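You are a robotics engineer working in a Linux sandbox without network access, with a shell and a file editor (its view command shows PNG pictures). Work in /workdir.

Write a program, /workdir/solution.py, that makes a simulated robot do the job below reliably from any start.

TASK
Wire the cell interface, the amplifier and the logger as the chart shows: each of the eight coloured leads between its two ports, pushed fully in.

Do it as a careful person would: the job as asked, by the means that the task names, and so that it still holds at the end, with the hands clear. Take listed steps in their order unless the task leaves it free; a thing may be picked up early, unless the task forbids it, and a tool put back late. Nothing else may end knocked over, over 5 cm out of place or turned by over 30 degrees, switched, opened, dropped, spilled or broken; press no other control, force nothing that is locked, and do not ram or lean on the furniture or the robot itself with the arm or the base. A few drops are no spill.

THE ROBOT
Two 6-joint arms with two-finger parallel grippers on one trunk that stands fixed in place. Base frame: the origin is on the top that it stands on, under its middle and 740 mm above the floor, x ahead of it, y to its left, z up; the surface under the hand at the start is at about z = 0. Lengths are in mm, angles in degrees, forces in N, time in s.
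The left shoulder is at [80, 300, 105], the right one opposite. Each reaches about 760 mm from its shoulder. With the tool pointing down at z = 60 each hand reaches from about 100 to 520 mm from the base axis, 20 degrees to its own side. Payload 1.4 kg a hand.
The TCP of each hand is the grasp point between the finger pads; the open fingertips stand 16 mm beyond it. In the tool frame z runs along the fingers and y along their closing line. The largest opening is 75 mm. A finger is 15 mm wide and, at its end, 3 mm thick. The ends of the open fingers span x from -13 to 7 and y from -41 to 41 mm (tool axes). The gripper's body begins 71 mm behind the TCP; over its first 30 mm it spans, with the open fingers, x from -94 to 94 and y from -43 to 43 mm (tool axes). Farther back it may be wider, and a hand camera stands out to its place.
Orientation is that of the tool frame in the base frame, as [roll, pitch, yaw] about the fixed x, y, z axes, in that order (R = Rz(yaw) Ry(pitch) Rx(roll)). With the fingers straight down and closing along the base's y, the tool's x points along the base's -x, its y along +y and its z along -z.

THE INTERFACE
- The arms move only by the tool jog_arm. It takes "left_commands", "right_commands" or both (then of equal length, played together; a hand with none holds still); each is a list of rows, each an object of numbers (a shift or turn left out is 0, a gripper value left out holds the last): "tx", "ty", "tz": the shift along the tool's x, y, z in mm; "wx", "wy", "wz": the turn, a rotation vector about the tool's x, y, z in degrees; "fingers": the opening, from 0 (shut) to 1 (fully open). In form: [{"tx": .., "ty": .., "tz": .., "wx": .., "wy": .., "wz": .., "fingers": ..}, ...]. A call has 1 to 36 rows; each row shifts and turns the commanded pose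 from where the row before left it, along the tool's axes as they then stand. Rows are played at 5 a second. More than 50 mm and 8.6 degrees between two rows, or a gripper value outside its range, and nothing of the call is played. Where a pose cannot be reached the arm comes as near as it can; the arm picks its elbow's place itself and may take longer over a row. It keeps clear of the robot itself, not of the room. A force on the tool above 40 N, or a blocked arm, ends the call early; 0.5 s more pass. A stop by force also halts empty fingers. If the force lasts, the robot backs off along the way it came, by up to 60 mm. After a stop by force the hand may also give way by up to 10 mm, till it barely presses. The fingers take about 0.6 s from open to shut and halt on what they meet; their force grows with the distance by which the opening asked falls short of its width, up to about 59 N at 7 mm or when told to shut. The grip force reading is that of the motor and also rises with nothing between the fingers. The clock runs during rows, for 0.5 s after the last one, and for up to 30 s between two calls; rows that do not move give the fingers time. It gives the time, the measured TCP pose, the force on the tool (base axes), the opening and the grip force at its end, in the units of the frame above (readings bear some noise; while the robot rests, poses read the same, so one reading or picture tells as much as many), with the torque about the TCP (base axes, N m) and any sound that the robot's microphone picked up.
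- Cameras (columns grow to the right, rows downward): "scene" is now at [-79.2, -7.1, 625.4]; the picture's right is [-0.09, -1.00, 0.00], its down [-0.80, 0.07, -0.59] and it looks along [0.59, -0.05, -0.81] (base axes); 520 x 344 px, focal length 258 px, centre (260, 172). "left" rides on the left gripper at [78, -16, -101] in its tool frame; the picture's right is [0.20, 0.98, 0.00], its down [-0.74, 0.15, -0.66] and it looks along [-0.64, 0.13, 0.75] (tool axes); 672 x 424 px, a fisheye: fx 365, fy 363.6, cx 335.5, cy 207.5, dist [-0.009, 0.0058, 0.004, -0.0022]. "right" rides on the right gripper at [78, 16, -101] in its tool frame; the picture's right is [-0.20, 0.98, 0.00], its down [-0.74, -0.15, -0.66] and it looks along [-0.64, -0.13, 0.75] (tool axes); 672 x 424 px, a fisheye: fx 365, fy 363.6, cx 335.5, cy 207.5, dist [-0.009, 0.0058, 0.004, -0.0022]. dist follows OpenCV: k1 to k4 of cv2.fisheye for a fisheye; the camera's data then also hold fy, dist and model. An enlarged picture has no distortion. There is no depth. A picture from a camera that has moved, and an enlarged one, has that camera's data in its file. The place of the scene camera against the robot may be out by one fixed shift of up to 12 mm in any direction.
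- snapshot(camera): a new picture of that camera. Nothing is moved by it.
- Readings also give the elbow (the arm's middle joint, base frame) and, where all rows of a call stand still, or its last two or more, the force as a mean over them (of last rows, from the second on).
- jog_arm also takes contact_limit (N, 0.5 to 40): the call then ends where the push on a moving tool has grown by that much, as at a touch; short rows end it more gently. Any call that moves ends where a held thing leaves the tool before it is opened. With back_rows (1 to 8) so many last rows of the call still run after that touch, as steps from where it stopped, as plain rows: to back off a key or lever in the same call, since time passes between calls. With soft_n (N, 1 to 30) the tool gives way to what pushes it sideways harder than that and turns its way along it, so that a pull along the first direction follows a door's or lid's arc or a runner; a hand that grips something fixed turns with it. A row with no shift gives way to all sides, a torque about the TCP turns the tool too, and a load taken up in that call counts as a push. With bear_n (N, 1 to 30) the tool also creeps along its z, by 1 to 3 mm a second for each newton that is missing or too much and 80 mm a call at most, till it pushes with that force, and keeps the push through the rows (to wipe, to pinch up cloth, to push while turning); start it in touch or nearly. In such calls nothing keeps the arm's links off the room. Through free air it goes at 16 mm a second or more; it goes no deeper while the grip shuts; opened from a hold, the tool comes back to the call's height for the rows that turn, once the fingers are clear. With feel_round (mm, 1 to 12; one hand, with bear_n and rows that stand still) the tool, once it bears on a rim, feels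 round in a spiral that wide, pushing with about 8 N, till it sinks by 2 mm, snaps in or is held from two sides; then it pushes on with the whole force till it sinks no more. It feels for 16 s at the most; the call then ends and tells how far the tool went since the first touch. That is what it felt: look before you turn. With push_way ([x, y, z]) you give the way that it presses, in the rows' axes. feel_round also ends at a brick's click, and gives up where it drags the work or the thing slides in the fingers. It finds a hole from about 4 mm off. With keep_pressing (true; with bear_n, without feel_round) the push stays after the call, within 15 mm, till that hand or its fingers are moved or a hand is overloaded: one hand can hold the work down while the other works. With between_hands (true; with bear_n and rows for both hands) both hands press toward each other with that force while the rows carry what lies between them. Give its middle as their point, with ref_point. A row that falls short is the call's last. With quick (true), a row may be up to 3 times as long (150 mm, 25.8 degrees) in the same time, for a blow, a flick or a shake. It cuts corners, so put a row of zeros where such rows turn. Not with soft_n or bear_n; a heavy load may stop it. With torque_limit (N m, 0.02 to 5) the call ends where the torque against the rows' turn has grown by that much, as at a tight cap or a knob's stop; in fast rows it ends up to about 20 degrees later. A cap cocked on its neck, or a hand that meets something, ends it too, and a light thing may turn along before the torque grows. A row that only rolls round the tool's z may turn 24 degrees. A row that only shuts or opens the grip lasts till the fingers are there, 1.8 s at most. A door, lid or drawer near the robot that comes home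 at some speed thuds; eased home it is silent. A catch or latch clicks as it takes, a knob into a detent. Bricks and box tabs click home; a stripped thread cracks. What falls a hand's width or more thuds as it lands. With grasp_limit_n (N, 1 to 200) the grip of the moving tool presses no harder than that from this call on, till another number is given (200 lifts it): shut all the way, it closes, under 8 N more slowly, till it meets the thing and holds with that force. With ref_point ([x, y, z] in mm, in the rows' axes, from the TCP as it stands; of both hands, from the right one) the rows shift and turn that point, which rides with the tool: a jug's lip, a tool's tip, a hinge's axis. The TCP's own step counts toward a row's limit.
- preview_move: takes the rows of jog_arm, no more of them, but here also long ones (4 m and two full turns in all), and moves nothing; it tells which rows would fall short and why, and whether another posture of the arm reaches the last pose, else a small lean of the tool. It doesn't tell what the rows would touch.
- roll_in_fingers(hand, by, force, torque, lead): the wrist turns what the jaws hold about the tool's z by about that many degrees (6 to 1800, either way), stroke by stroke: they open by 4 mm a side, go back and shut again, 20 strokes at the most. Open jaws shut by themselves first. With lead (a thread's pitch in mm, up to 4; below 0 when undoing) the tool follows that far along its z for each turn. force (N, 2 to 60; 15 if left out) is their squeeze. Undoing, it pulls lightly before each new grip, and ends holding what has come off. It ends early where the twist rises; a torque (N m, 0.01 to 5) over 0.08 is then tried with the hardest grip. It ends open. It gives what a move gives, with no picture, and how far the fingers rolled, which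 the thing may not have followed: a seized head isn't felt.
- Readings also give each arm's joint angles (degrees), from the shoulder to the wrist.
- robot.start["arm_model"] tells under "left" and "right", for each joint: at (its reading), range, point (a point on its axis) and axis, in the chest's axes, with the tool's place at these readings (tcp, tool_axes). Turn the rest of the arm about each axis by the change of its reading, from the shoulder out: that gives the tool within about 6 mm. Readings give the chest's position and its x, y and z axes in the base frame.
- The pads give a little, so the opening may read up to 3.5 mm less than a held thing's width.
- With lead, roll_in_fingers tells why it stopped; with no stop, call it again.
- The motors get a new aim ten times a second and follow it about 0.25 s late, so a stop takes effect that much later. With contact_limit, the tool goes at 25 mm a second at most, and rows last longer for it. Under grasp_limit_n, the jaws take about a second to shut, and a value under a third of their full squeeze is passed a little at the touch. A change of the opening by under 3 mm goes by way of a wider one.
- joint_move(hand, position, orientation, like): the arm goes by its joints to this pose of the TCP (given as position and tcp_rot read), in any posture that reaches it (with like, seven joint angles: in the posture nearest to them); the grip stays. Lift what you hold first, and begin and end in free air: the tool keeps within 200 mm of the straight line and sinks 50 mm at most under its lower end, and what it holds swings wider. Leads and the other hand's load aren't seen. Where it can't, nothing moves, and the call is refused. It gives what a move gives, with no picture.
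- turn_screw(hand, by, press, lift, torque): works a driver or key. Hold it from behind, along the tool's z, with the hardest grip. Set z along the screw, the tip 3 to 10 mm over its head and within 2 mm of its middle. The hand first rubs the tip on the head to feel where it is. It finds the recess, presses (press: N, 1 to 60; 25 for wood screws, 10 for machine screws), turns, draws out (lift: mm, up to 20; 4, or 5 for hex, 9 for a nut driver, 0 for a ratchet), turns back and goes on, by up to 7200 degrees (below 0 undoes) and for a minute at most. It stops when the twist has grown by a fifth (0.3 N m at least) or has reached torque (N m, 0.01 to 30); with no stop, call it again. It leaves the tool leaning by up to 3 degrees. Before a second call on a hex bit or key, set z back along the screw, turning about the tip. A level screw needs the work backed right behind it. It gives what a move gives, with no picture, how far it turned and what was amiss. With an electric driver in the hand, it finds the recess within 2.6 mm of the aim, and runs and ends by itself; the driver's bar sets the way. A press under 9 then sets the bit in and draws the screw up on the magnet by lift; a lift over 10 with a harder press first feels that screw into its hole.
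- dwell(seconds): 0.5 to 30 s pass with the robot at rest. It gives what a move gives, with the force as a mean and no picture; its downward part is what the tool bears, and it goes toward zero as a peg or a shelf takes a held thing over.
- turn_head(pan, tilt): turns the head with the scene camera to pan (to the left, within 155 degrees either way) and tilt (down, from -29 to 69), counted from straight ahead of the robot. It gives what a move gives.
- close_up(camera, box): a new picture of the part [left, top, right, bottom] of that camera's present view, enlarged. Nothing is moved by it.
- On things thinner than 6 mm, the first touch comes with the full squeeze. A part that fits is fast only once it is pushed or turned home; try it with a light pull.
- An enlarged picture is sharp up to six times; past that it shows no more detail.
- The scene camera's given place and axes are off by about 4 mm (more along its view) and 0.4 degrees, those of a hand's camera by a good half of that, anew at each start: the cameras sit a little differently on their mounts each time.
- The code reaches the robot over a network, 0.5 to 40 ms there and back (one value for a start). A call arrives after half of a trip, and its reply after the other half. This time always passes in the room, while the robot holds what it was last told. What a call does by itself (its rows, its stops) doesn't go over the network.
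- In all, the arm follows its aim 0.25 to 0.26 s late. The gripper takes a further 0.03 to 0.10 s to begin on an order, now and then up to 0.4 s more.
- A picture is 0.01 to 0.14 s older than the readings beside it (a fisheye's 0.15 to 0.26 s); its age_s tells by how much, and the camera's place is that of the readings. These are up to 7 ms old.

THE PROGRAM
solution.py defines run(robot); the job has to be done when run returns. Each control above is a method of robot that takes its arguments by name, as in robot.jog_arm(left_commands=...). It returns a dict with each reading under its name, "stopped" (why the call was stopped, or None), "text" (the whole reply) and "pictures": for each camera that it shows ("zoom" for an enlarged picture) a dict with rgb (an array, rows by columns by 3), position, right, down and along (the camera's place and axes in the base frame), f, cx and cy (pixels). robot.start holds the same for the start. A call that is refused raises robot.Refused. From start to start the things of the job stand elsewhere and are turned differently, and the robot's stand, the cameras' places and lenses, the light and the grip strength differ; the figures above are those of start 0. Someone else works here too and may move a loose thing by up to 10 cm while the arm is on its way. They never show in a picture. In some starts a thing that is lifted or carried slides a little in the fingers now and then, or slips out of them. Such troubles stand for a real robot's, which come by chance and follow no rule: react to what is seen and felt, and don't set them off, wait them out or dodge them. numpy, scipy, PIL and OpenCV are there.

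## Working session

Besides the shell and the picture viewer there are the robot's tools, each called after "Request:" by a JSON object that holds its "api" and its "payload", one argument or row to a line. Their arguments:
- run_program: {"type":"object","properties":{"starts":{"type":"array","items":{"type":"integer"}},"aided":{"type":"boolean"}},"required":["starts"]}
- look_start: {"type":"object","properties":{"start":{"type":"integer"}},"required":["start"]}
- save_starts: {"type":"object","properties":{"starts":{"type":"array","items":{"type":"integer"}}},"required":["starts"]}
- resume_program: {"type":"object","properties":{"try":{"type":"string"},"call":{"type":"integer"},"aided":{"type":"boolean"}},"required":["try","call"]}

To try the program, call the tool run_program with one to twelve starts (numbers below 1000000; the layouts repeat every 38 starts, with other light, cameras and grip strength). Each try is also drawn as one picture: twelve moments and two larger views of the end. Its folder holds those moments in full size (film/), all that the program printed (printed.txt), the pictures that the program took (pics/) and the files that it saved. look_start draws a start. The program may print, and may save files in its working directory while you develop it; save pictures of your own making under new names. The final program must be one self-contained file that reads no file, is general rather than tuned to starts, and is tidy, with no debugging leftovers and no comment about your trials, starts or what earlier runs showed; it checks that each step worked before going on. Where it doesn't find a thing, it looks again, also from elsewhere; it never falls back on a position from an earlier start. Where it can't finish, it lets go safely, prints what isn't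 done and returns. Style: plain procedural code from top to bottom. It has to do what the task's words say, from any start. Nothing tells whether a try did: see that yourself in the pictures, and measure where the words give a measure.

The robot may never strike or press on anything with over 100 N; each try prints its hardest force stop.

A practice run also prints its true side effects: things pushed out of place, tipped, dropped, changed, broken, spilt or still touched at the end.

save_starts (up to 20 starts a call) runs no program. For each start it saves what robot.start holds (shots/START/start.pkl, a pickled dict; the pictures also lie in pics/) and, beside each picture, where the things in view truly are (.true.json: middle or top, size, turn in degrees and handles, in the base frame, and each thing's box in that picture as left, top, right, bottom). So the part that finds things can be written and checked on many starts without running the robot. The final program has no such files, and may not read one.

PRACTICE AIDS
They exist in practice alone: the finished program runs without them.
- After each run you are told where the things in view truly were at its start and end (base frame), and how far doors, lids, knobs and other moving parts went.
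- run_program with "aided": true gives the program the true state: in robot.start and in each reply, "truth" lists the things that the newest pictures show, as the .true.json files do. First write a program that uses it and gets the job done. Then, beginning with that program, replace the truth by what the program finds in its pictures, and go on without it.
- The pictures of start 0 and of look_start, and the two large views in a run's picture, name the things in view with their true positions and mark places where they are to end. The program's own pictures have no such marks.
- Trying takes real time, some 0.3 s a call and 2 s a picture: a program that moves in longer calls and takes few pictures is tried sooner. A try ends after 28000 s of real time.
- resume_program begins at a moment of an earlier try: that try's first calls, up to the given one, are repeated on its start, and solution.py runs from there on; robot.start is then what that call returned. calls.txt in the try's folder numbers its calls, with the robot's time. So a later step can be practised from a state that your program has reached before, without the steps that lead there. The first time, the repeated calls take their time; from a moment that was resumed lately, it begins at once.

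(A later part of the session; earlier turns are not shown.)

Request:
{"api": "run_program", "payload": {
  "starts": [30,35,56,64,31,60]
}}

```text
start 30: the program ran to its end; ended at 433 s after 316 calls; force stops 0; side effects: none; picture: runs/043_start30/film.png
truly, at the start (base frame, mm): yellow lead middle [99.0, 87.0, 3.0]; yellow plug middle [147.0, 263.0, 7.0], turned -91.0 degrees; yellow plug middle [50.0, -89.0, 7.0], turned -127.0 degrees; purple lead middle [194.0, 190.0, 3.0]; purple plug middle [202.0, 8.0, 7.0], turned -109.0 degrees; white lead middle [248.0, 199.0, 3.0]; white plug middle [237.0, 382.0, 7.0], turned -66.0 degrees; white plug middle [257.0, 17.0, 7.0], turned -102.0 degrees; red lead middle [297.0, 201.0, 3.0]; red plug middle [281.0, 382.0, 7.0], turned -68.0 degrees; red plug middle [311.0, 19.0, 7.0], turned -105.0 degrees; green lead middle [153.0, -370.0, 3.0]; green plug middle [144.0, -188.0, 7.0], turned -67.0 degrees; green plug middle [160.0, -552.0, 7.0], turned -103.0 degrees; black lead middle [201.0, -295.0, 3.0]; black plug middle [184.0, -113.0, 7.0], turned -64.0 degrees
truly, at the end (base frame, mm): yellow lead middle [99.0, 87.0, 3.0]; yellow plug middle [147.0, 263.0, 7.0], turned -91.0 degrees; yellow plug middle [50.0, -89.0, 7.0], turned -127.0 degrees; purple lead middle [190.0, 190.0, 3.0]; purple plug middle [185.0, 373.0, 7.0], turned -74.0 degrees; purple plug middle [171.0, 11.0, 7.0], turned -113.0 degrees; white lead middle [248.0, 199.0, 3.0]; white plug middle [237.0, 382.0, 7.0], turned -66.0 degrees; white plug middle [257.0, 17.0, 7.0], turned -102.0 degrees; red lead middle [273.0, 58.0, 26.0]; red plug middle [349.0, 185.0, 42.0], turned -62.0 degrees; red plug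 middle [348.0, -69.0, 42.0], turned 155.0 degrees; green lead middle [153.0, -370.0, 3.0]; green plug middle [144.0, -188.0, 7.0], turned -66.0 degrees; green plug middle [160.0, -552.0, 7.0], turned -102.0 degrees; black lead middle [195.0, -296.0, 3.0]
orange lead: the cable is not where it was
orange lead: the cable is not where it was
stopped: enough
not done, or not seen to be fully in: yellow, green, blue, purple, white, black

start 35: the program ran to its end; ended at 457 s after 326 calls; force stops 0; side effects: none; picture: runs/043_start35/film.png
truly, at the start (base frame, mm): yellow lead middle [160.0, 295.0, 3.0]; yellow plug middle [199.0, 473.0, 7.0], turned -88.0 degrees; yellow plug middle [120.0, 117.0, 7.0], turned -124.0 degrees; purple lead middle [256.0, 283.0, 3.0]; purple plug middle [252.0, 465.0, 7.0], turned -75.0 degrees; purple plug middle [258.0, 100.0, 7.0], turned -111.0 degrees; white lead middle [301.0, 260.0, 3.0]; white plug middle [305.0, 443.0, 7.0], turned -71.0 degrees; white plug middle [294.0, 78.0, 7.0], turned -107.0 degrees; red lead middle [348.0, 266.0, 3.0]; red plug middle [367.0, 448.0, 7.0], turned -79.0 degrees; red plug middle [328.0, 85.0, 7.0], turned -116.0 degrees; green lead middle [241.0, -265.0, 3.0]; green plug middle [223.0, -85.0, 7.0], turned -68.0 degrees; green plug middle [256.0, -446.0, 7.0], turned -101.0 degrees; black lead middle [234.0, -157.0, 5.0]
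truly, at the end (base frame, mm): yellow lead middle [160.0, 295.0, 3.0]; yellow plug middle [199.0, 473.0, 7.0], turned -90.0 degrees; yellow plug middle [120.0, 117.0, 7.0], turned -130.0 degrees; purple lead middle [277.0, 95.0, 13.0]; purple plug middle [287.0, -67.0, 7.0], turned 103.0 degrees; purple plug middle [390.0, 180.0, 42.0], turned 103.0 degrees; white lead middle [302.0, 261.0, 3.0]; white plug middle [305.0, 443.0, 7.0], turned -75.0 degrees; white plug middle [294.0, 78.0, 7.0], turned -106.0 degrees; red lead middle [321.0, 208.0, 21.0]; red plug middle [398.0, 81.0, 42.0], turned -45.0 degrees; red plug middle [380.0, 340.0, 42.0], turned 119.0 degrees; green lead middle [245.0, -240.0, 3.0]; green plug middle [216.0, -60.0, 7.0], turned -78.0 degrees; green plug middle [253.0, -424.0, 7.0], turned -89.0 degrees; black lead middle [230.0, -93.0, 5.0]
orange lead: the fingers shut on 1.6 mm
stopped: enough
not done, or not seen to be fully in: yellow, green, blue, purple, white, black

start 56: the program ran to its end; ended at 406 s after 300 calls; force stops 0; side effects: none; picture: runs/043_start56/film.png
truly, at the start (base frame, mm): yellow lead middle [137.0, 27.0, 3.0]; yellow plug middle [153.0, 209.0, 7.0], turned -81.0 degrees; yellow plug middle [120.0, -154.0, 7.0], turned -117.0 degrees; purple lead middle [251.0, 93.0, 3.0]; purple plug middle [253.0, 276.0, 7.0], turned -77.0 degrees; purple plug middle [248.0, -89.0, 7.0], turned -112.0 degrees; white lead middle [192.0, 4.0, 3.0]; white plug middle [191.0, 187.0, 7.0], turned -69.0 degrees; white plug middle [191.0, -178.0, 7.0], turned -105.0 degrees; red lead middle [374.0, 84.0, 3.0]; red plug middle [426.0, 259.0, 7.0], turned -62.0 degrees; red plug middle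 [368.0, -102.0, 7.0], turned -141.0 degrees; green lead middle [233.0, -405.0, 3.0]; green plug middle [231.0, -222.0, 7.0], turned -68.0 degrees; green plug middle [232.0, -587.0, 7.0], turned -105.0 degrees; black lead middle [336.0, -474.0, 3.0]
truly, at the end (base frame, mm): yellow lead middle [137.0, 27.0, 3.0]; yellow plug middle [153.0, 209.0, 7.0], turned -81.0 degrees; yellow plug middle [120.0, -154.0, 7.0], turned -117.0 degrees; purple lead middle [252.0, 93.0, 3.0]; purple plug middle [253.0, 276.0, 7.0], turned 107.0 degrees; purple plug middle [252.0, -90.0, 7.0], turned -105.0 degrees; white lead middle [192.0, 4.0, 3.0]; white plug middle [191.0, 187.0, 7.0], turned -155.0 degrees; white plug middle [191.0, -178.0, 7.0], turned -106.0 degrees; red lead middle [233.0, 142.0, 7.0]; red plug middle [285.0, 309.0, 8.0], turned -105.0 degrees; red plug middle [229.0, -35.0, 7.0], turned -137.0 degrees; green lead middle [233.0, -405.0, 3.0]; green plug middle [231.0, -222.0, 7.0], turned -18.0 degrees; green plug middle [232.0, -587.0, 7.0], turned -105.0 degrees; black lead middle [304.0, -360.0, 22.0]
blue lead: the cable is not where it was
blue lead: the fingers shut on 1.5 mm
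black lead: the fingers shut on 1.5 mm
black lead: the fingers shut on 1.2 mm
stopped: enough
not done, or not seen to be fully in: red, orange, yellow, green, purple, white

start 64: the program ran to its end; ended at 428 s after 316 calls; force stops 0; side effects: none; picture: runs/043_start64/film.png
truly, at the start (base frame, mm): yellow lead middle [117.0, -29.0, 3.0]; yellow plug middle [93.0, 152.0, 7.0], turned -68.0 degrees; yellow plug middle [140.0, -210.0, 7.0], turned -104.0 degrees; purple lead middle [216.0, 112.0, 3.0]; purple plug middle [194.0, 293.0, 7.0], turned -69.0 degrees; purple plug middle [238.0, -69.0, 7.0], turned -105.0 degrees; white lead middle [304.0, 141.0, 3.0]; white plug middle [310.0, 324.0, 7.0], turned -71.0 degrees; white plug middle [296.0, -41.0, 7.0], turned -107.0 degrees; red lead middle [396.0, 124.0, 3.0]; red plug middle [437.0, 302.0, 7.0], turned -86.0 degrees; red plug middle [353.0, -54.0, 7.0], turned -123.0 degrees; green lead middle [169.0, -289.0, 3.0]; green plug middle [166.0, -106.0, 7.0], turned -68.0 degrees; green plug middle [170.0, -471.0, 7.0], turned -105.0 degrees; black lead middle [226.0, -303.0, 5.0]
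truly, at the end (base frame, mm): yellow lead middle [117.0, -29.0, 3.0]; yellow plug middle [93.0, 152.0, 7.0], turned -68.0 degrees; yellow plug middle [140.0, -210.0, 7.0], turned -104.0 degrees; purple lead middle [214.0, 112.0, 3.0]; purple plug middle [194.0, 293.0, 7.0], turned -71.0 degrees; purple plug middle [237.0, -69.0, 7.0], turned -105.0 degrees; white lead middle [317.0, 180.0, 3.0]; white plug middle [309.0, 363.0, 7.0], turned -66.0 degrees; white plug middle [304.0, 2.0, 7.0], turned 89.0 degrees; red lead middle [327.0, 9.0, 27.0]; red plug middle [399.0, -119.0, 42.0], turned 44.0 degrees; red plug middle [399.0, 135.0, 42.0], turned -124.0 degrees; green lead middle [169.0, -289.0, 3.0]; green plug middle [166.0, -106.0, 7.0], turned -68.0 degrees; green plug middle [170.0, -471.0, 7.0], turned -105.0 degrees; black lead middle [259.0, -275.0, 16.0]
red lead: the cable is not where it was
blue lead: the fingers shut on 1.8 mm
blue lead: the fingers shut on 1.3 mm
stopped: enough
not done, or not seen to be fully in: orange, yellow, green, purple, white, black

start 31: the program ran to its end; ended at 422 s after 312 calls; force stops 0; side effects: none; picture: runs/043_start31/film.png
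truly, at the start (base frame, mm): yellow lead middle [166.0, 291.0, 3.0]; yellow plug middle [192.0, 471.0, 7.0], turned -88.0 degrees; yellow plug middle [136.0, 113.0, 7.0], turned -115.0 degrees; purple lead middle [149.0, 195.0, 4.0]; purple plug middle [154.0, 13.0, 7.0], turned -115.0 degrees; white lead middle [348.0, 312.0, 3.0]; white plug middle [389.0, 490.0, 7.0], turned -82.0 degrees; white plug middle [306.0, 135.0, 7.0], turned -118.0 degrees; red lead middle [394.0, 339.0, 3.0]; red plug middle [435.0, 516.0, 7.0], turned -86.0 degrees; red plug middle [350.0, 161.0, 7.0], turned -123.0 degrees; green lead middle [201.0, -85.0, 7.0]; green plug middle [253.0, 89.0, 7.0], turned -105.0 degrees; green plug middle [146.0, -260.0, 7.0], turned -91.0 degrees; black lead middle [243.0, -162.0, 3.0]; black plug middle [240.0, 21.0, 7.0], turned -87.0 degrees
truly, at the end (base frame, mm): yellow lead middle [166.0, 291.0, 3.0]; yellow plug middle [192.0, 471.0, 7.0], turned -88.0 degrees; yellow plug middle [136.0, 113.0, 7.0], turned -115.0 degrees; purple lead middle [149.0, 195.0, 4.0]; purple plug middle [154.0, 13.0, 7.0], turned -115.0 degrees; white lead middle [348.0, 312.0, 3.0]; white plug middle [389.0, 491.0, 7.0], turned -93.0 degrees; white plug middle [306.0, 135.0, 7.0], turned -118.0 degrees; red lead middle [326.0, 208.0, 22.0]; red plug middle [399.0, 335.0, 42.0], turned 37.0 degrees; red plug middle [399.0, 81.0, 42.0], turned -156.0 degrees; green lead middle [201.0, -85.0, 7.0]; green plug middle [253.0, 89.0, 7.0], turned -105.0 degrees; green plug middle [146.0, -260.0, 7.0], turned -91.0 degrees; black lead middle [243.0, -162.0, 3.0]; black plug middle [240.0, 21.0, 7.0], turned -79.0 degrees
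red lead: the fingers shut on 1.1 mm
red lead: the fingers shut on 1.8 mm
orange lead: the fingers shut on 0.7 mm
orange lead: the fingers shut on 1.8 mm
stopped: enough
not done, or not seen to be fully in: yellow, green, blue, purple, white, black

start 60: the program ran to its end; ended at 412 s after 307 calls; force stops 0; side effects: none; picture: runs/043_start60/film.png
truly, at the start (base frame, mm): yellow lead middle [118.0, 51.0, 3.0]; yellow plug middle [126.0, 233.0, 7.0], turned -78.0 degrees; yellow plug middle [109.0, -131.0, 7.0], turned -114.0 degrees; purple lead middle [211.0, 84.0, 3.0]; purple plug middle [163.0, 261.0, 7.0], turned -61.0 degrees; purple plug middle [257.0, -92.0, 7.0], turned -97.0 degrees; white lead middle [312.0, 120.0, 3.0]; white plug middle [309.0, 302.0, 7.0], turned -68.0 degrees; white plug middle [314.0, -63.0, 7.0], turned -104.0 degrees; red lead middle [385.0, 118.0, 3.0]; red plug middle [437.0, 293.0, 7.0], turned -83.0 degrees; red plug middle [351.0, -61.0, 7.0], turned -129.0 degrees; green lead middle [177.0, -380.0, 3.0]; green plug middle [215.0, -201.0, 7.0], turned -81.0 degrees; green plug middle [137.0, -557.0, 7.0], turned -118.0 degrees; black lead middle [248.0, -363.0, 3.0]
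truly, at the end (base frame, mm): yellow lead middle [118.0, 51.0, 3.0]; yellow plug middle [126.0, 233.0, 7.0], turned -78.0 degrees; yellow plug middle [109.0, -131.0, 7.0], turned -114.0 degrees; purple lead middle [214.0, 86.0, 3.0]; purple plug middle [163.0, 261.0, 7.0], turned -58.0 degrees; purple plug middle [264.0, -88.0, 7.0], turned -97.0 degrees; white lead middle [312.0, 120.0, 3.0]; white plug middle [309.0, 302.0, 7.0], turned -68.0 degrees; red lead middle [311.0, 5.0, 25.0]; red plug middle [378.0, 136.0, 42.0], turned -83.0 degrees; red plug middle [399.0, -119.0, 42.0], turned -149.0 degrees; green lead middle [177.0, -380.0, 3.0]; green plug middle [215.0, -201.0, 7.0], turned -81.0 degrees; green plug middle [137.0, -557.0, 7.0], turned -118.0 degrees; black lead middle [248.0, -363.0, 3.0]; black plug middle [261.0, -181.0, 7.0], turned -76.0 degrees
red lead: the fingers shut on 1.6 mm
red lead: the fingers shut on 1.2 mm
blue lead: the cable is not where it was
blue lead: the fingers shut on 1.8 mm
stopped: enough
not done, or not seen to be fully in: orange, yellow, green, purple, white, black
```

```bash
cd /workdir; for r in runs/043_*; do echo "## $r"; grep -E -- '-> s|>>>|STOP|HEARD|TEXT|lay down|BOX|Error' $r/log.txt | cut -c1-140; done
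```

```text
## runs/043_start30
[42 t51]    -> s2 blue [ 382. -508.] -78 right grasp 0 4 cost 2562 MOVE to [ 230. -150.] 90 land 230 -507 -90 cpu 3.4
[54 t92]   lay down, width 12.9
[69 t104]    -> s3 red [276. 378.] 93 left grasp 0 42 cost 2569 port (0, 0) land 223 -73 -69 cpu 1.0
[107 t158]    -> s4 red [222. -20.] -61 left grasp 0 42 cost 758 DRAW to [163.3  26.3] -61  cpu 1.6
[114 t174] STOP stopped in row 4 (left hand): the force on the tool changed by as much as was asked; the commanded pose now li
[115 t176]   lay down, width 2.0
[117 t178] STOP stopped in row 5 (left hand): the force on the tool changed by as much as was asked; the commanded pose now li
[131 t188]    -> s5 red [180. -14.] -84 left grasp 0 42 cost 59 port (1, 1)  cpu 0.7
[167 t236]    -> s6 orange [ 255. -430.] -96 right grasp 0 42 cost 2742 port (0, 1) land 242 -106 -65 cpu 1.8
[208 t293]    -> s7 orange [222. -79.] -73 left grasp 0 42 cost 746 DRAW to [186.1 -13.1] -73  cpu 2.0
[210 t303] >>> orange lead: the cable is not where it was
[221 t310]    -> s8 orange [221. -77.] -70 right grasp 180 42 cost 933 DRAW to [180.9 -13.1] -70  cpu 1.8
[223 t320] >>> orange lead: the cable is not where it was
[234 t326]    -> s9 orange [ 231. -102.] -63 left grasp 0 42 cost 341 port (1, 0)  cpu 0.8
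[271 t370]    -> s10 blue [ 238. -505.] -84 right grasp 0 42 cost 2853 port (1, 5) land 237 -456 -65 cpu 1.6
[316 t431] >>> stopped: enough
[316 t431] >>> not done, or not seen to be fully in: yellow, green, blue, purple, white, black
## runs/043_start31
[42 t51]    -> s2 red [338. 168.] -102 left grasp 12 42 cost 2146 port (1, 1) land 249 340 73 cpu 4.3
[80 t109]    -> s3 red [257. 276.] 95 right grasp 0 42 cost 800 DRAW to [252.6 201. ] 95  cpu 1.3
[88 t126] >>> red lead: the fingers shut on 1.1 mm
[101 t136]    -> s4 red [255. 251.] 78 left grasp 0 22 cost 1006 DRAW to [276.1 179.4] 78  cpu 1.3
[109 t153] >>> red lead: the fingers shut on 1.8 mm
[122 t163]    -> s5 red [260. 354.] 72 left grasp 0 42 cost 368 port (0, 0)  cpu 1.1
[159 t206]    -> s6 orange [312. -75.] 96 right grasp 0 42 cost 2327 port (1, 0) land 285 -143 -65 cpu 4.1
[202 t267]    -> s7 orange [ 277. -117.] -70 left grasp 0 42 cost 751 DRAW to [274.1 -41.9] -70  cpu 1.8
[210 t285] >>> orange lead: the fingers shut on 0.7 mm
[223 t294]    -> s8 orange [ 287. -101.] -90 right grasp 180 42 cost 931 DRAW to [266.4 -28.6] -90  cpu 2.2
[231 t312] >>> orange lead: the fingers shut on 1.8 mm
[244 t320]    -> s9 orange [ 300. -144.] -72 left grasp 0 42 cost 320 port (0, 1)  cpu 1.1
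[285 t372]    -> s10 blue [ 370. -256.] -90 right grasp 0 4 cost 2391 MOVE to [ 270. -357.] -90 land 270 0 90 cpu 2.2
[297 t410]   lay down, width 13.0
[312 t421] >>> stopped: enough
[312 t421] >>> not done, or not seen to be fully in: yellow, green, blue, purple, white, black
## runs/043_start35
[42 t51]    -> s2 red [320.  90.] -96 left grasp 0 42 cost 2328 port (0, 0) land 193 90 -81 cpu 4.8
[81 t113]    -> s3 red [188. 122.] -80 left grasp 0 42 cost 752 DRAW to [199.3 196.5] -80  cpu 1.6
[88 t129] STOP stopped in row 4 (left hand): the force on the tool changed by as much as was asked; the commanded pose now li
[89 t131]   lay down, width 2.2
[104 t143]    -> s4 red [198. 160.] -63 left grasp -24 42 cost 108 port (1, 1)  cpu 0.7
[140 t186]    -> s5 blue [ 367. -386.] -87 right grasp 0 22 cost 2462 MOVE to [190. -50.] 90 land 190 -407 -90 cpu 2.2
[152 t225]   lay down, width 13.0
[167 t236]    -> s6 orange [ 294. -358.] -87 right grasp 0 42 cost 2601 port (1, 0) land 271 -143 -69 cpu 2.3
[205 t291]    -> s7 orange [ 271. -103.] -77 left grasp 0 42 cost 749 DRAW to [264.7 -28.1] -77  cpu 2.2
[213 t309] >>> orange lead: the fingers shut on 1.6 mm
[226 t318]    -> s8 orange [246. -71.] -53 left grasp 0 42 cost 935 DRAW to [238.2   3.9] -53  cpu 2.1
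[233 t333] STOP stopped in row 4 (left hand): the force on the tool changed by as much as was asked; the commanded pose now li
[234 t336]   lay down, width 2.3
[249 t347]    -> s9 orange [278. -57.] -60 left grasp 0 42 cost 233 port (0, 1)  cpu 1.4
[287 t396]    -> s10 purple [248. 106.] -90 left grasp 0 42 cost 2791 port (0, 5) land 279 -79 -65 cpu 2.5
[326 t456] >>> stopped: enough
[326 t456] >>> not done, or not seen to be fully in: yellow, green, blue, purple, white, black
## runs/043_start56
[40 t49]    -> s2 blue [ 348. -582.] -90 right grasp 12 42 cost 2294 port (1, 5) land 208 -2 81 cpu 4.6
[84 t115]    -> s3 blue [219. -26.] 66 right grasp 0 42 cost 782 DRAW to [260.7 -88.2] 66  cpu 1.3
[86 t125] >>> blue lead: the cable is not where it was
[97 t131]    -> s4 blue [215. -42.] 88 left grasp 180 42 cost 975 DRAW to [ 254.2 -105.8] 88  cpu 1.3
[104 t146] STOP stopped in row 4 (left hand): the force on the tool changed by as much as was asked; the commanded pose now li
[105 t148] >>> blue lead: the fingers shut on 1.5 mm
[118 t156]    -> s5 blue [228.  -6.] 78 right grasp 0 42 cost 378 port (0, 4)  cpu 0.6
[154 t200]    -> s6 black [ 336. -652.] -84 right grasp 0 42 cost 2399 port (1, 7) land 353 -564 -49 cpu 3.6
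[193 t258]    -> s7 black [ 305. -546.] -58 right grasp 0 42 cost 756 DRAW to [ 267.4 -480.8] -58  cpu 1.3
[200 t272] STOP stopped in row 4 (right hand): the force on the tool changed by as much as was asked; the commanded pose now l
[201 t275] >>> black lead: the fingers shut on 1.5 mm
[214 t283]    -> s8 black [ 282. -533.] -47 right grasp 0 42 cost 937 DRAW to [ 290.7 -458.7] -47  cpu 1.3
[221 t298] STOP stopped in row 4 (right hand): the force on the tool changed by as much as was asked; the commanded pose now l
[222 t300] >>> black lead: the fingers shut on 1.2 mm
[235 t308]    -> s9 black [ 322. -586.] -54 right grasp 0 42 cost 347 port (2, 1)  cpu 0.8
[273 t354]    -> s10 red [412. 250.] 81 left grasp 0 4 cost 2418 MOVE to [270. 300.] 75 land 178 -45 -105 cpu 2.3
[285 t394]   lay down, width 12.9
[300 t405] >>> stopped: enough
[300 t405] >>> not done, or not seen to be fully in: red, orange, yellow, green, purple, white
## runs/043_start60
[42 t49]    -> s2 red [341. -60.] -102 left grasp 12 42 cost 2140 port (1, 1) land 231 130 77 cpu 3.9
[79 t106]    -> s3 red [247. 122.] 92 right grasp 0 42 cost 756 DRAW to [221.   51.2] 92  cpu 1.5
[87 t124] >>> red lead: the fingers shut on 1.6 mm
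[100 t133]    -> s4 red [257.  70.] 87 right grasp 0 42 cost 958 DRAW to [238.7  -3. ] 87  cpu 1.5
[108 t151] >>> red lead: the fingers shut on 1.2 mm
[121 t159]    -> s5 red [254. 160.] 90 right grasp 0 42 cost 363 port (0, 0)  cpu 0.7
[158 t204]    -> s6 blue [ 412. -550.] -78 right grasp 24 42 cost 2185 port (1, 5) land 173 -17 89 cpu 1.6
[198 t264]    -> s7 blue [209. -49.] 91 right grasp 0 42 cost 749 DRAW to [ 212.9 -124. ] 91  cpu 1.6
[200 t274] >>> blue lead: the cable is not where it was
[211 t280]    -> s8 blue [213. -69.] 115 right grasp 0 42 cost 915 DRAW to [ 208.5 -143.9] 115  cpu 1.6
[219 t299] >>> blue lead: the fingers shut on 1.8 mm
[232 t307]    -> s9 blue [208. -28.] 99 right grasp 0 42 cost 326 port (0, 4)  cpu 0.8
[269 t353]    -> s10 orange [ 272. -496.] -93 right grasp 0 42 cost 2609 port (1, 0) land 230 162 77 cpu 2.9
[307 t410] >>> stopped: enough
[307 t410] >>> not done, or not seen to be fully in: orange, yellow, green, purple, white, black
## runs/043_start64
[42 t49]    -> s2 red [356. -54.] -102 left grasp 12 42 cost 2045 port (0, 0) land 302 -128 -65 cpu 2.4
[80 t108]    -> s3 red [298. -86.] -61 left grasp 0 42 cost 761 DRAW to [248.2 -29.9] -61  cpu 1.1
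[82 t117] >>> red lead: the cable is not where it was
[93 t124]    -> s4 red [291. -76.] -40 right grasp 0 42 cost 954 DRAW to [309.   -3.5] -40  cpu 1.1
[101 t142]   lay down, width 2.1
[116 t156]    -> s5 red [337. -54.] -24 right grasp 0 42 cost 255 port (1, 1)  cpu 0.6
[153 t201]    -> s6 blue [ 319. -565.] -90 right grasp 0 42 cost 2389 port (1, 5) land 298 -510 -65 cpu 2.0
[195 t262]    -> s7 blue [ 284. -466.] -72 right grasp 0 42 cost 767 DRAW to [ 275.1 -391.1] -72  cpu 1.3
[202 t278] STOP stopped in row 4 (right hand): the force on the tool changed by as much as was asked; the commanded pose now l
[203 t280] >>> blue lead: the fingers shut on 1.8 mm
[216 t288]    -> s8 blue [ 269. -444.] -54 right grasp 0 42 cost 996 DRAW to [ 245.9 -372.9] -54  cpu 1.4
[223 t304] STOP stopped in row 4 (right hand): the force on the tool changed by as much as was asked; the commanded pose now l
[224 t306] >>> blue lead: the fingers shut on 1.3 mm
[237 t314]    -> s9 blue [ 290. -500.] -75 right grasp 0 42 cost 386 port (0, 4)  cpu 0.9
[275 t364]    -> s10 orange [ 184. -536.] -105 right grasp 0 42 cost 2845 port (1, 0) land 281 -349 -69 cpu 4.7
[316 t426] >>> stopped: enough
[316 t426] >>> not done, or not seen to be fully in: orange, yellow, green, purple, white, black
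```

```bash
cd /workdir && wc -l parts/*.py && cat parts/p5_handling.py
```

```text
  172 parts/p1_geometry.py
  182 parts/p2_edges.py
  425 parts/p3_belief.py
  200 parts/p4_motion.py
  326 parts/p5_handling.py
  441 parts/p6_plan.py
 1746 total


# ---------------------------------------------------------------- handling a plug

def dip_of(plug):
    """How far a plug's pin points downward."""
    return -np.degrees(np.arcsin(plug[2, 0]))


def grasp_pose(plug, twist, lean, gap=3.2):
    """The tool on a plug, turned against it by twist, with the fingertips gap above the plug's underside."""
    heading = heading_of(plug) + twist
    T = tool_pose(plug[:3, 3], heading, lean - np.clip(dip_of(plug) * np.cos(np.radians(twist)), -3, 25))
    corner = turn(z=heading) @ [0.2 * (lean - LEAN) - 1, 0, gap - HALF]
    return shifted(T, corner - T[:3, :3] @ [7, 0, 16])


def grip_after(plug, twist, T):
    """The pose of a plug in the tool's frame, once the fingers at T have shut on it and squared it."""
    return inverse(T) @ pose(turn(z=heading_of(plug) + wrapped(twist, 90)) @ turn(y=dip_of(plug)), plug[:3, 3])


def opening_for(twist):
    return 25 + 0.3 * abs(wrapped(twist, 90))


def hover(T):
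    """The tool straight above T, high enough to pass over the leads that hang from the ports."""
    return shifted(T, [0, 0, max(0, 84 - T[2, 3])])


def at_depth(port, depth, rise=0.0):
    """The pose of a plug whose tip is so deep in the port with this pose."""
    return port @ pose(place=[depth - TIP, 0, rise])


USUAL_GRIP = inverse(grasp_pose(np.eye(4), 0, LEAN))


def holds_plug(job, hand):
    return 11.3 < job.reply[hand + '_gripper_width'] < 14.6


def check_hold(job, hand):
    if not holds_plug(job, hand):
        raise Trouble('the plug slipped out')


def can_grasp(job, blocks, hand, plug, twist, lean, margin=4.0):
    T = grasp_pose(plug, twist, lean)
    return fits(job, blocks, hand, [T, hover(T)], hand_balls(hand, opening_for(twist), None), margin)


def look_down(job, hand, point, heading, distance, opening, half=90):
    """Takes a picture of a point with the hand's camera, steeply from above and behind."""
    ahead = np.array([78, 0, -101]) + distance * np.array([-0.36, 0, 0.93])
    blocks, balls = obstacles(job), hand_balls(hand, opening, None)
    for swing, farther, lean in points_of([0, 15, -15, 35, -35, 70, -70], [0, 25], [18, 30, 42, 5]):
        T = tool_pose(point + [0, 0, farther], heading + swing, lean) @ pose(place=-ahead)
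        if fits(job, blocks, hand, [T], balls, 8):
            travel(job, hand, [T], opening)
            return hand_view(job, hand, apply(inverse(where(job, hand)), point), half)
    raise Trouble('the hand cannot get there to look')


def come_down(job, hand, plug, twist, lean, gap):
    """Sets the open fingers round a plug at this pose, twisted more or less if room is short.

    Returns the twist, and by how much the fingers have stopped too high.
    """
    blocks = obstacles(job)
    twists = [twist + off for off in (0, 7, -7, 14, -14, 24, -24) if abs(wrapped(twist + off, 90)) < 30]
    twist = next((twist for twist in twists if can_grasp(job, blocks, hand, plug, twist, lean, 1.5)), None)
    if twist is None:
        raise Trouble('there is no room for the hand')
    T = grasp_pose(plug, twist, lean, gap)
    travel(job, hand, [hover(T)], opening_for(twist))
    move(job, hand, [shifted(T, [0, 0, 22])], 16, rest=0)
    move_exactly(job, hand, shifted(T, [0, 0, 13]))
    if move(job, hand, [T], 5, free=False, contact_limit=18)[2, 3] > T[2, 3] + 2.2 and gap > 0:
        move(job, hand, [T], 5, free=False, contact_limit=18)
    return twist, where(job, hand)[2, 3] - T[2, 3]


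def grasp(job, hand, plug, twist, lean, gap):
    """Takes hold of a plug at this pose."""
    twist, short = come_down(job, hand, plug, twist, lean, gap)
    if short > 4.5:
        raise Trouble('something is under the fingers')
    T = where(job, hand)
    width = set_fingers(job, hand, 0)
    if not holds_plug(job, hand):
        raise Trouble(f'the fingers shut on {width} mm')
    job.grip[hand] = grip_after(plug, twist, T)


def pick_plug(job, hand, plug, twist, lean):
    picture = look_down(job, hand, plug.pose[:3, 3], heading_of(plug.pose) + twist, 170, opening_for(twist))
    gap = job.chance.uniform(2, 5.5) if job.failures[plug.colour] else 3.2
    grasp(job, hand, sight_lying_plug(job, picture, plug), twist, lean, gap)


def pick_cable(job, hand, cable, twist, lean):
    """Pinches a cable, with the fingertips on the table."""
    picture = look_down(job, hand, cable.pose[:3, 3], heading_of(cable.pose) + twist, 200, opening_for(twist), 130)
    seen = cable_at(map_leads(job, picture).leads[cable.colour], cable.pose)
    if seen is None:
        raise Trouble('the cable is not where it was')
    twist, _ = come_down(job, hand, seen, twist, lean, -3)
    width = set_fingers(job, hand, 1)
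    if not 1.8 < width < 15:
        raise Trouble(f'the fingers shut on {width} mm')
    job.grip[hand] = grip_after(seen, twist, where(job, hand))


def arc_over(pivot, start, end, radius):
    """Points from above start to above end, at a radius from the pivot."""
    points = np.linspace(start, end, int(np.linalg.norm((end - start)[:2]) / 80) + 2)
    heights = pivot[2] + np.sqrt(np.maximum(radius ** 2 - np.square(points - pivot)[:, :2].sum(1), 0))
    return np.c_[points[:, :2], np.maximum(heights, 90)]


def holding_pose(job, blocks, hand, point, heading):
    """A pose in which the hand holds the bend of its lead at a point, turned toward a heading; or None."""
    grip, outward = job.grip[hand], outward_of(hand, point)
    for farther, share, lean in points_of([0, 40, 80], [1, 0.5, 0], [LEAN, 55, 68, 81, 100]):
        T = tool_pose((0, 0, 0), outward + share * np.clip(heading - outward, -45, 45), lean)
        T = shifted(T, point + farther * turn(z=outward)[:, 0] - apply(T @ grip, BEND))
        if workable(hand, joints_for(hand, T), 7) and fits(job, blocks, hand, [T], hand_balls(hand, 14, grip), 20):
            return T
    return None


def bring(job, hand, goal, pivot, landing=None):
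    """Carries the held plug to above the pose goal, so high that its lead does not sweep the table.

    pivot: the lead's other end. With a landing, that end is lifted out from among the other leads too, and is
    laid down on top of them at that pose.
    """
    move(job, hand, [hover(where(job, hand))], 14, rest=0)
    check_hold(job, hand)
    grip, blocks = job.grip[hand], obstacles(job)
    ends = where(job, hand), hover(goal @ inverse(grip))
    here, there = (apply(T @ grip, BEND) for T in ends)
    first, last = (np.degrees(np.arctan2(-T[0, 1], T[1, 1])) for T in ends)
    if landing is None:
        points = arc_over(pivot, here, there, SPAN - 30) if np.linalg.norm(there - here) > 60 else []
        headings = np.linspace(first, last, len(points))
    else:
        touch = apply(landing, [60, 0, -HALF])   # the plug tips over and is drawn back from where it touches down
        flight = np.r_[arc_over(pivot, here, pivot, SPAN + 10), arc_over(pivot, pivot, touch, 0) + [0, 0, SPAN + 50]]
        points = np.r_[flight, arc_over(touch, touch, there, SPAN + 73)]
        away = np.degrees(np.arctan2(*(there - touch)[1::-1]))   # a lead that is bent much would swing the plug round
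        headings = np.interp(range(len(points)), [0, len(flight) - 1], [first, np.clip(away, last - 35, last + 35)])
    poses = [holding_pose(job, blocks, hand, point, heading) for point, heading in zip(points, headings)]
    travel(job, hand, [T for T in poses if T is not None] + [ends[1]], anchor=pivot if landing is None else None)
    check_hold(job, hand)


def lay_down(job, hand, spot):
    """Lowers the held plug onto the table at the pose spot."""
    T = shifted(spot, [0, 0, 2.5]) @ inverse(job.grip[hand])
    move(job, hand, [shifted(T, [0, 0, 16])], 14, rest=0, free=False)
    move(job, hand, [T], 5, free=False, contact_limit=18)
    set_fingers(job, hand, 28)
    job.grip[hand] = None


def carry(job, hand, plugs, pace):
    """Takes the held plug along straight lines through these poses."""
    move(job, hand, [plug @ inverse(job.grip[hand]) for plug in plugs], pace)


def sight_both(job, hand, port, last, reach):
    """Looks at the held plug and its port, last seen at last: the port's pose, and the pin's tip in its frame."""
    check_hold(job, hand)
    picture = hand_view(job, hand, USUAL_GRIP[:3, 3], 120)
    job.grip[hand] = sight_held_plug(job, picture, job.grip[hand])
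    plug = picture['tool'] @ job.grip[hand]
    expected = pose(port_pose(job.belief, port)[:3, :3], last[:3, 3])
    try:
        seen = sight_port(job, picture, port, expected, reach, [plug])[0]
    except Trouble:
        seen = sight_port(job, picture, port, expected, 14, [plug], 0.6)[0]
    tip = apply(inverse(seen) @ plug, [TIP, 0, 0])
    job.engaged = tip[0] > -0.5
    return seen, tip


def press(job, hand, seen, depth, force, pace=6):
    """Takes the pin to a depth, with the soft joints wound up to give this force.

    A hard push slants downward, which keeps the box from sliding.
    """
    grip = job.grip[hand]
    q = joints_for(hand, reading_for(job.belief, hand, at_depth(seen, depth) @ inverse(grip)))
    push = seen[:3, :3] @ [force, 0, -0.8 * max(force - 3, 0)]
    torques = jacobian(hand, q, apply(grip, [TIP - 5, 0, 0])).T @ push
    play(job, hand, [forward(hand, q + np.degrees(torques / STIFFNESS))], pace, free=False)


def pull_out(job, hand, port, seen):
    """Draws the pin straight back; tells whether it came clear of the port."""
    press(job, hand, seen, -10, -2, 4)
    return sight_both(job, hand, port, seen, 6)[1][0] < -2


def line_up(job, hand, port, seen):
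    """Sets the pin right before the hole; returns the port's pose as seen from there."""
    for tolerance in (1.2, 1.6, 2.2, 3.5):
        move_exactly(job, hand, at_depth(seen, -4) @ inverse(job.grip[hand]))
        seen, tip = sight_both(job, hand, port, seen, 5)
        if np.hypot(*tip[1:]) < tolerance:
            return seen
    raise Trouble('the pin cannot be lined up')


def enter(job, hand, port):
    """Puts the pin of the held plug into the hole; returns the port's pose as seen from there."""
    seen, tip = sight_both(job, hand, port, port_pose(job.belief, port), 9)
    if not fits(job, obstacles(job), hand, [at_depth(seen, FULL_DEPTH) @ inverse(job.grip[hand])],
                hand_balls(hand, 14, None), -2.0):
        raise Trouble('the plug sits badly in the fingers')
    for attempt in range(5):
        if job.snapped or tip[0] > 2.5 and np.hypot(*tip[1:]) < 3 or attempt and not pull_out(job, hand, port, seen):
            return seen @ pose(place=[0, tip[1], tip[2]])
        if attempt == 4 or tip[0] > 9:
            raise Trouble('the pin does not find the hole')
        seen = line_up(job, hand, port, seen)
        job.engaged = True
        if attempt % 2:
            way = (inverse(where(job, hand)) @ seen)[:3, 0]
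            play(job, hand, [], rest=2, free=False, bear_n=8, feel_round=4, push_way=way.tolist())
            settle(job, hand, read_pose(job.reply, hand))
        else:
            press(job, hand, seen, 8, 3, 4)
        seen, tip = sight_both(job, hand, port, seen, 6)


def push_home(job, hand, port, seen):
    """Pushes the plug on, no harder than it takes, and eases off again; tells whether it went home."""
    for force in (7, 10, 13, 16, 19, 22):
        press(job, hand, seen, 11, force)
        if job.snapped or apply(inverse(seen) @ where(job, hand) @ job.grip[hand], [TIP, 0, 0])[0] > FULL_DEPTH + 6:
            break
    if job.snapped:
        press(job, hand, seen, FULL_DEPTH, force)
    press(job, hand, seen, FULL_DEPTH if job.snapped else 11, 0, 12)
    return job.snapped or sight_both(job, hand, port, seen, 6)[1][0] > HOME_DEPTH


def shake_off(job, hand, port):
    """Dips the pin and draws it back, so that a lead that has got onto it drops off."""
    near = at_depth(port_pose(job.belief, port), -18, 12)
    ways = [[near, near @ pose(turn(y=dip), [-back, 0, 25]), near @ pose(place=[-back, 0, 45]),
             near @ pose(place=[0, 0, 45]), near] for dip, back in ((35, 40), (20, 25), (0, 10))]
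    for way in ways:
        if fits(job, obstacles(job), hand, [T @ inverse(job.grip[hand]) for T in way], hand_balls(hand, 14, None), 0):
            return carry(job, hand, way, 12)


def back_away(job, hand, port):
    set_fingers(job, hand, 24)
    job.grip[hand] = None
    move(job, hand, [shifted(where(job, hand), port_pose(job.belief, port)[:3, :3] @ [-14, 0, 36])], 12, rest=0)


def inspect(job, hand, port):
    """Looks at a port from above: the pose of the plug in it, and how deep it sits; None and 0 if it is empty."""
    expected, best = port_pose(job.belief, port), (0.3, None, 0)
    for swing in (0, 25 * SIDE[hand], -25 * SIDE[hand]):
        picture = look_down(job, hand, seat_pose(job, port)[:3, 3], heading_of(expected) + swing, 200, 30)
        seen, information, share = sight_port(job, picture, port, expected, 12, [seat_pose(job, port)])
        if share > 0.7:
            job.lessons.append((picture, port, seen, information))
        poses = [at_depth(seen, FULL_DEPTH) @ pose(turn(x=roll)) for roll in steps(42, 7)]
        shifts = points_of(np.arange(-11, 2, 0.5), steps(0.5, 0.5), [0]) @ seen[:3, :3].T
        score, T = fit_plug(job, picture, None, poses, shifts, (2, 0.3, 0.15, 4, 1.5, 1.5))
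        depth = apply(inverse(seen) @ T, [TIP, 0, 0])[0]
        if score > 0.3 and depth > HOME_DEPTH:
            return T, depth
        best = max(best, (score, T, depth), key=lambda find: find[0])
    return best[1:]


def seat(job, hand, colour, port):
    """Plugs in the plug that is held before its port, and lets go of it.

    One whose pin may be in the port is never carried off, since it would drag the box along.
    """
    try:
        for _ in range(3):
            job.snapped = False
            seen = enter(job, hand, port)
            doubt_box(job, port[0])   # the push may shift it
            if push_home(job, hand, port, seen) or not pull_out(job, hand, port, seen):
                break
            shake_off(job, hand, port)
        else:
            raise Trouble('the plug does not go in')
    except Trouble as trouble:
        if not job.engaged:
            raise
        print(f'{colour} lead: {trouble}')
    job.seated[port], job.engaged = colour, False
    back_away(job, hand, port)


def make_sure(job, hand, port):
    """Looks whether a plug is fully in, and takes hold of it and pushes again if it is not."""
    job.checked.discard(port)
    for _ in range(3):
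        plug, depth = inspect(job, hand, port)
        if depth > HOME_DEPTH:
            return job.checked.add(port)
        colour = job.seated.pop(port)
        if plug is None:
            raise Trouble('the plug is not in its port')
        try:
            grasp(job, hand, plug, 0, LEAN, 3.2)
        finally:
            if job.grip[hand] is None:
                job.seated[port] = colour
        job.engaged = True
        seat(job, hand, colour, port)
    raise Trouble('the plug does not stay fully in')
```

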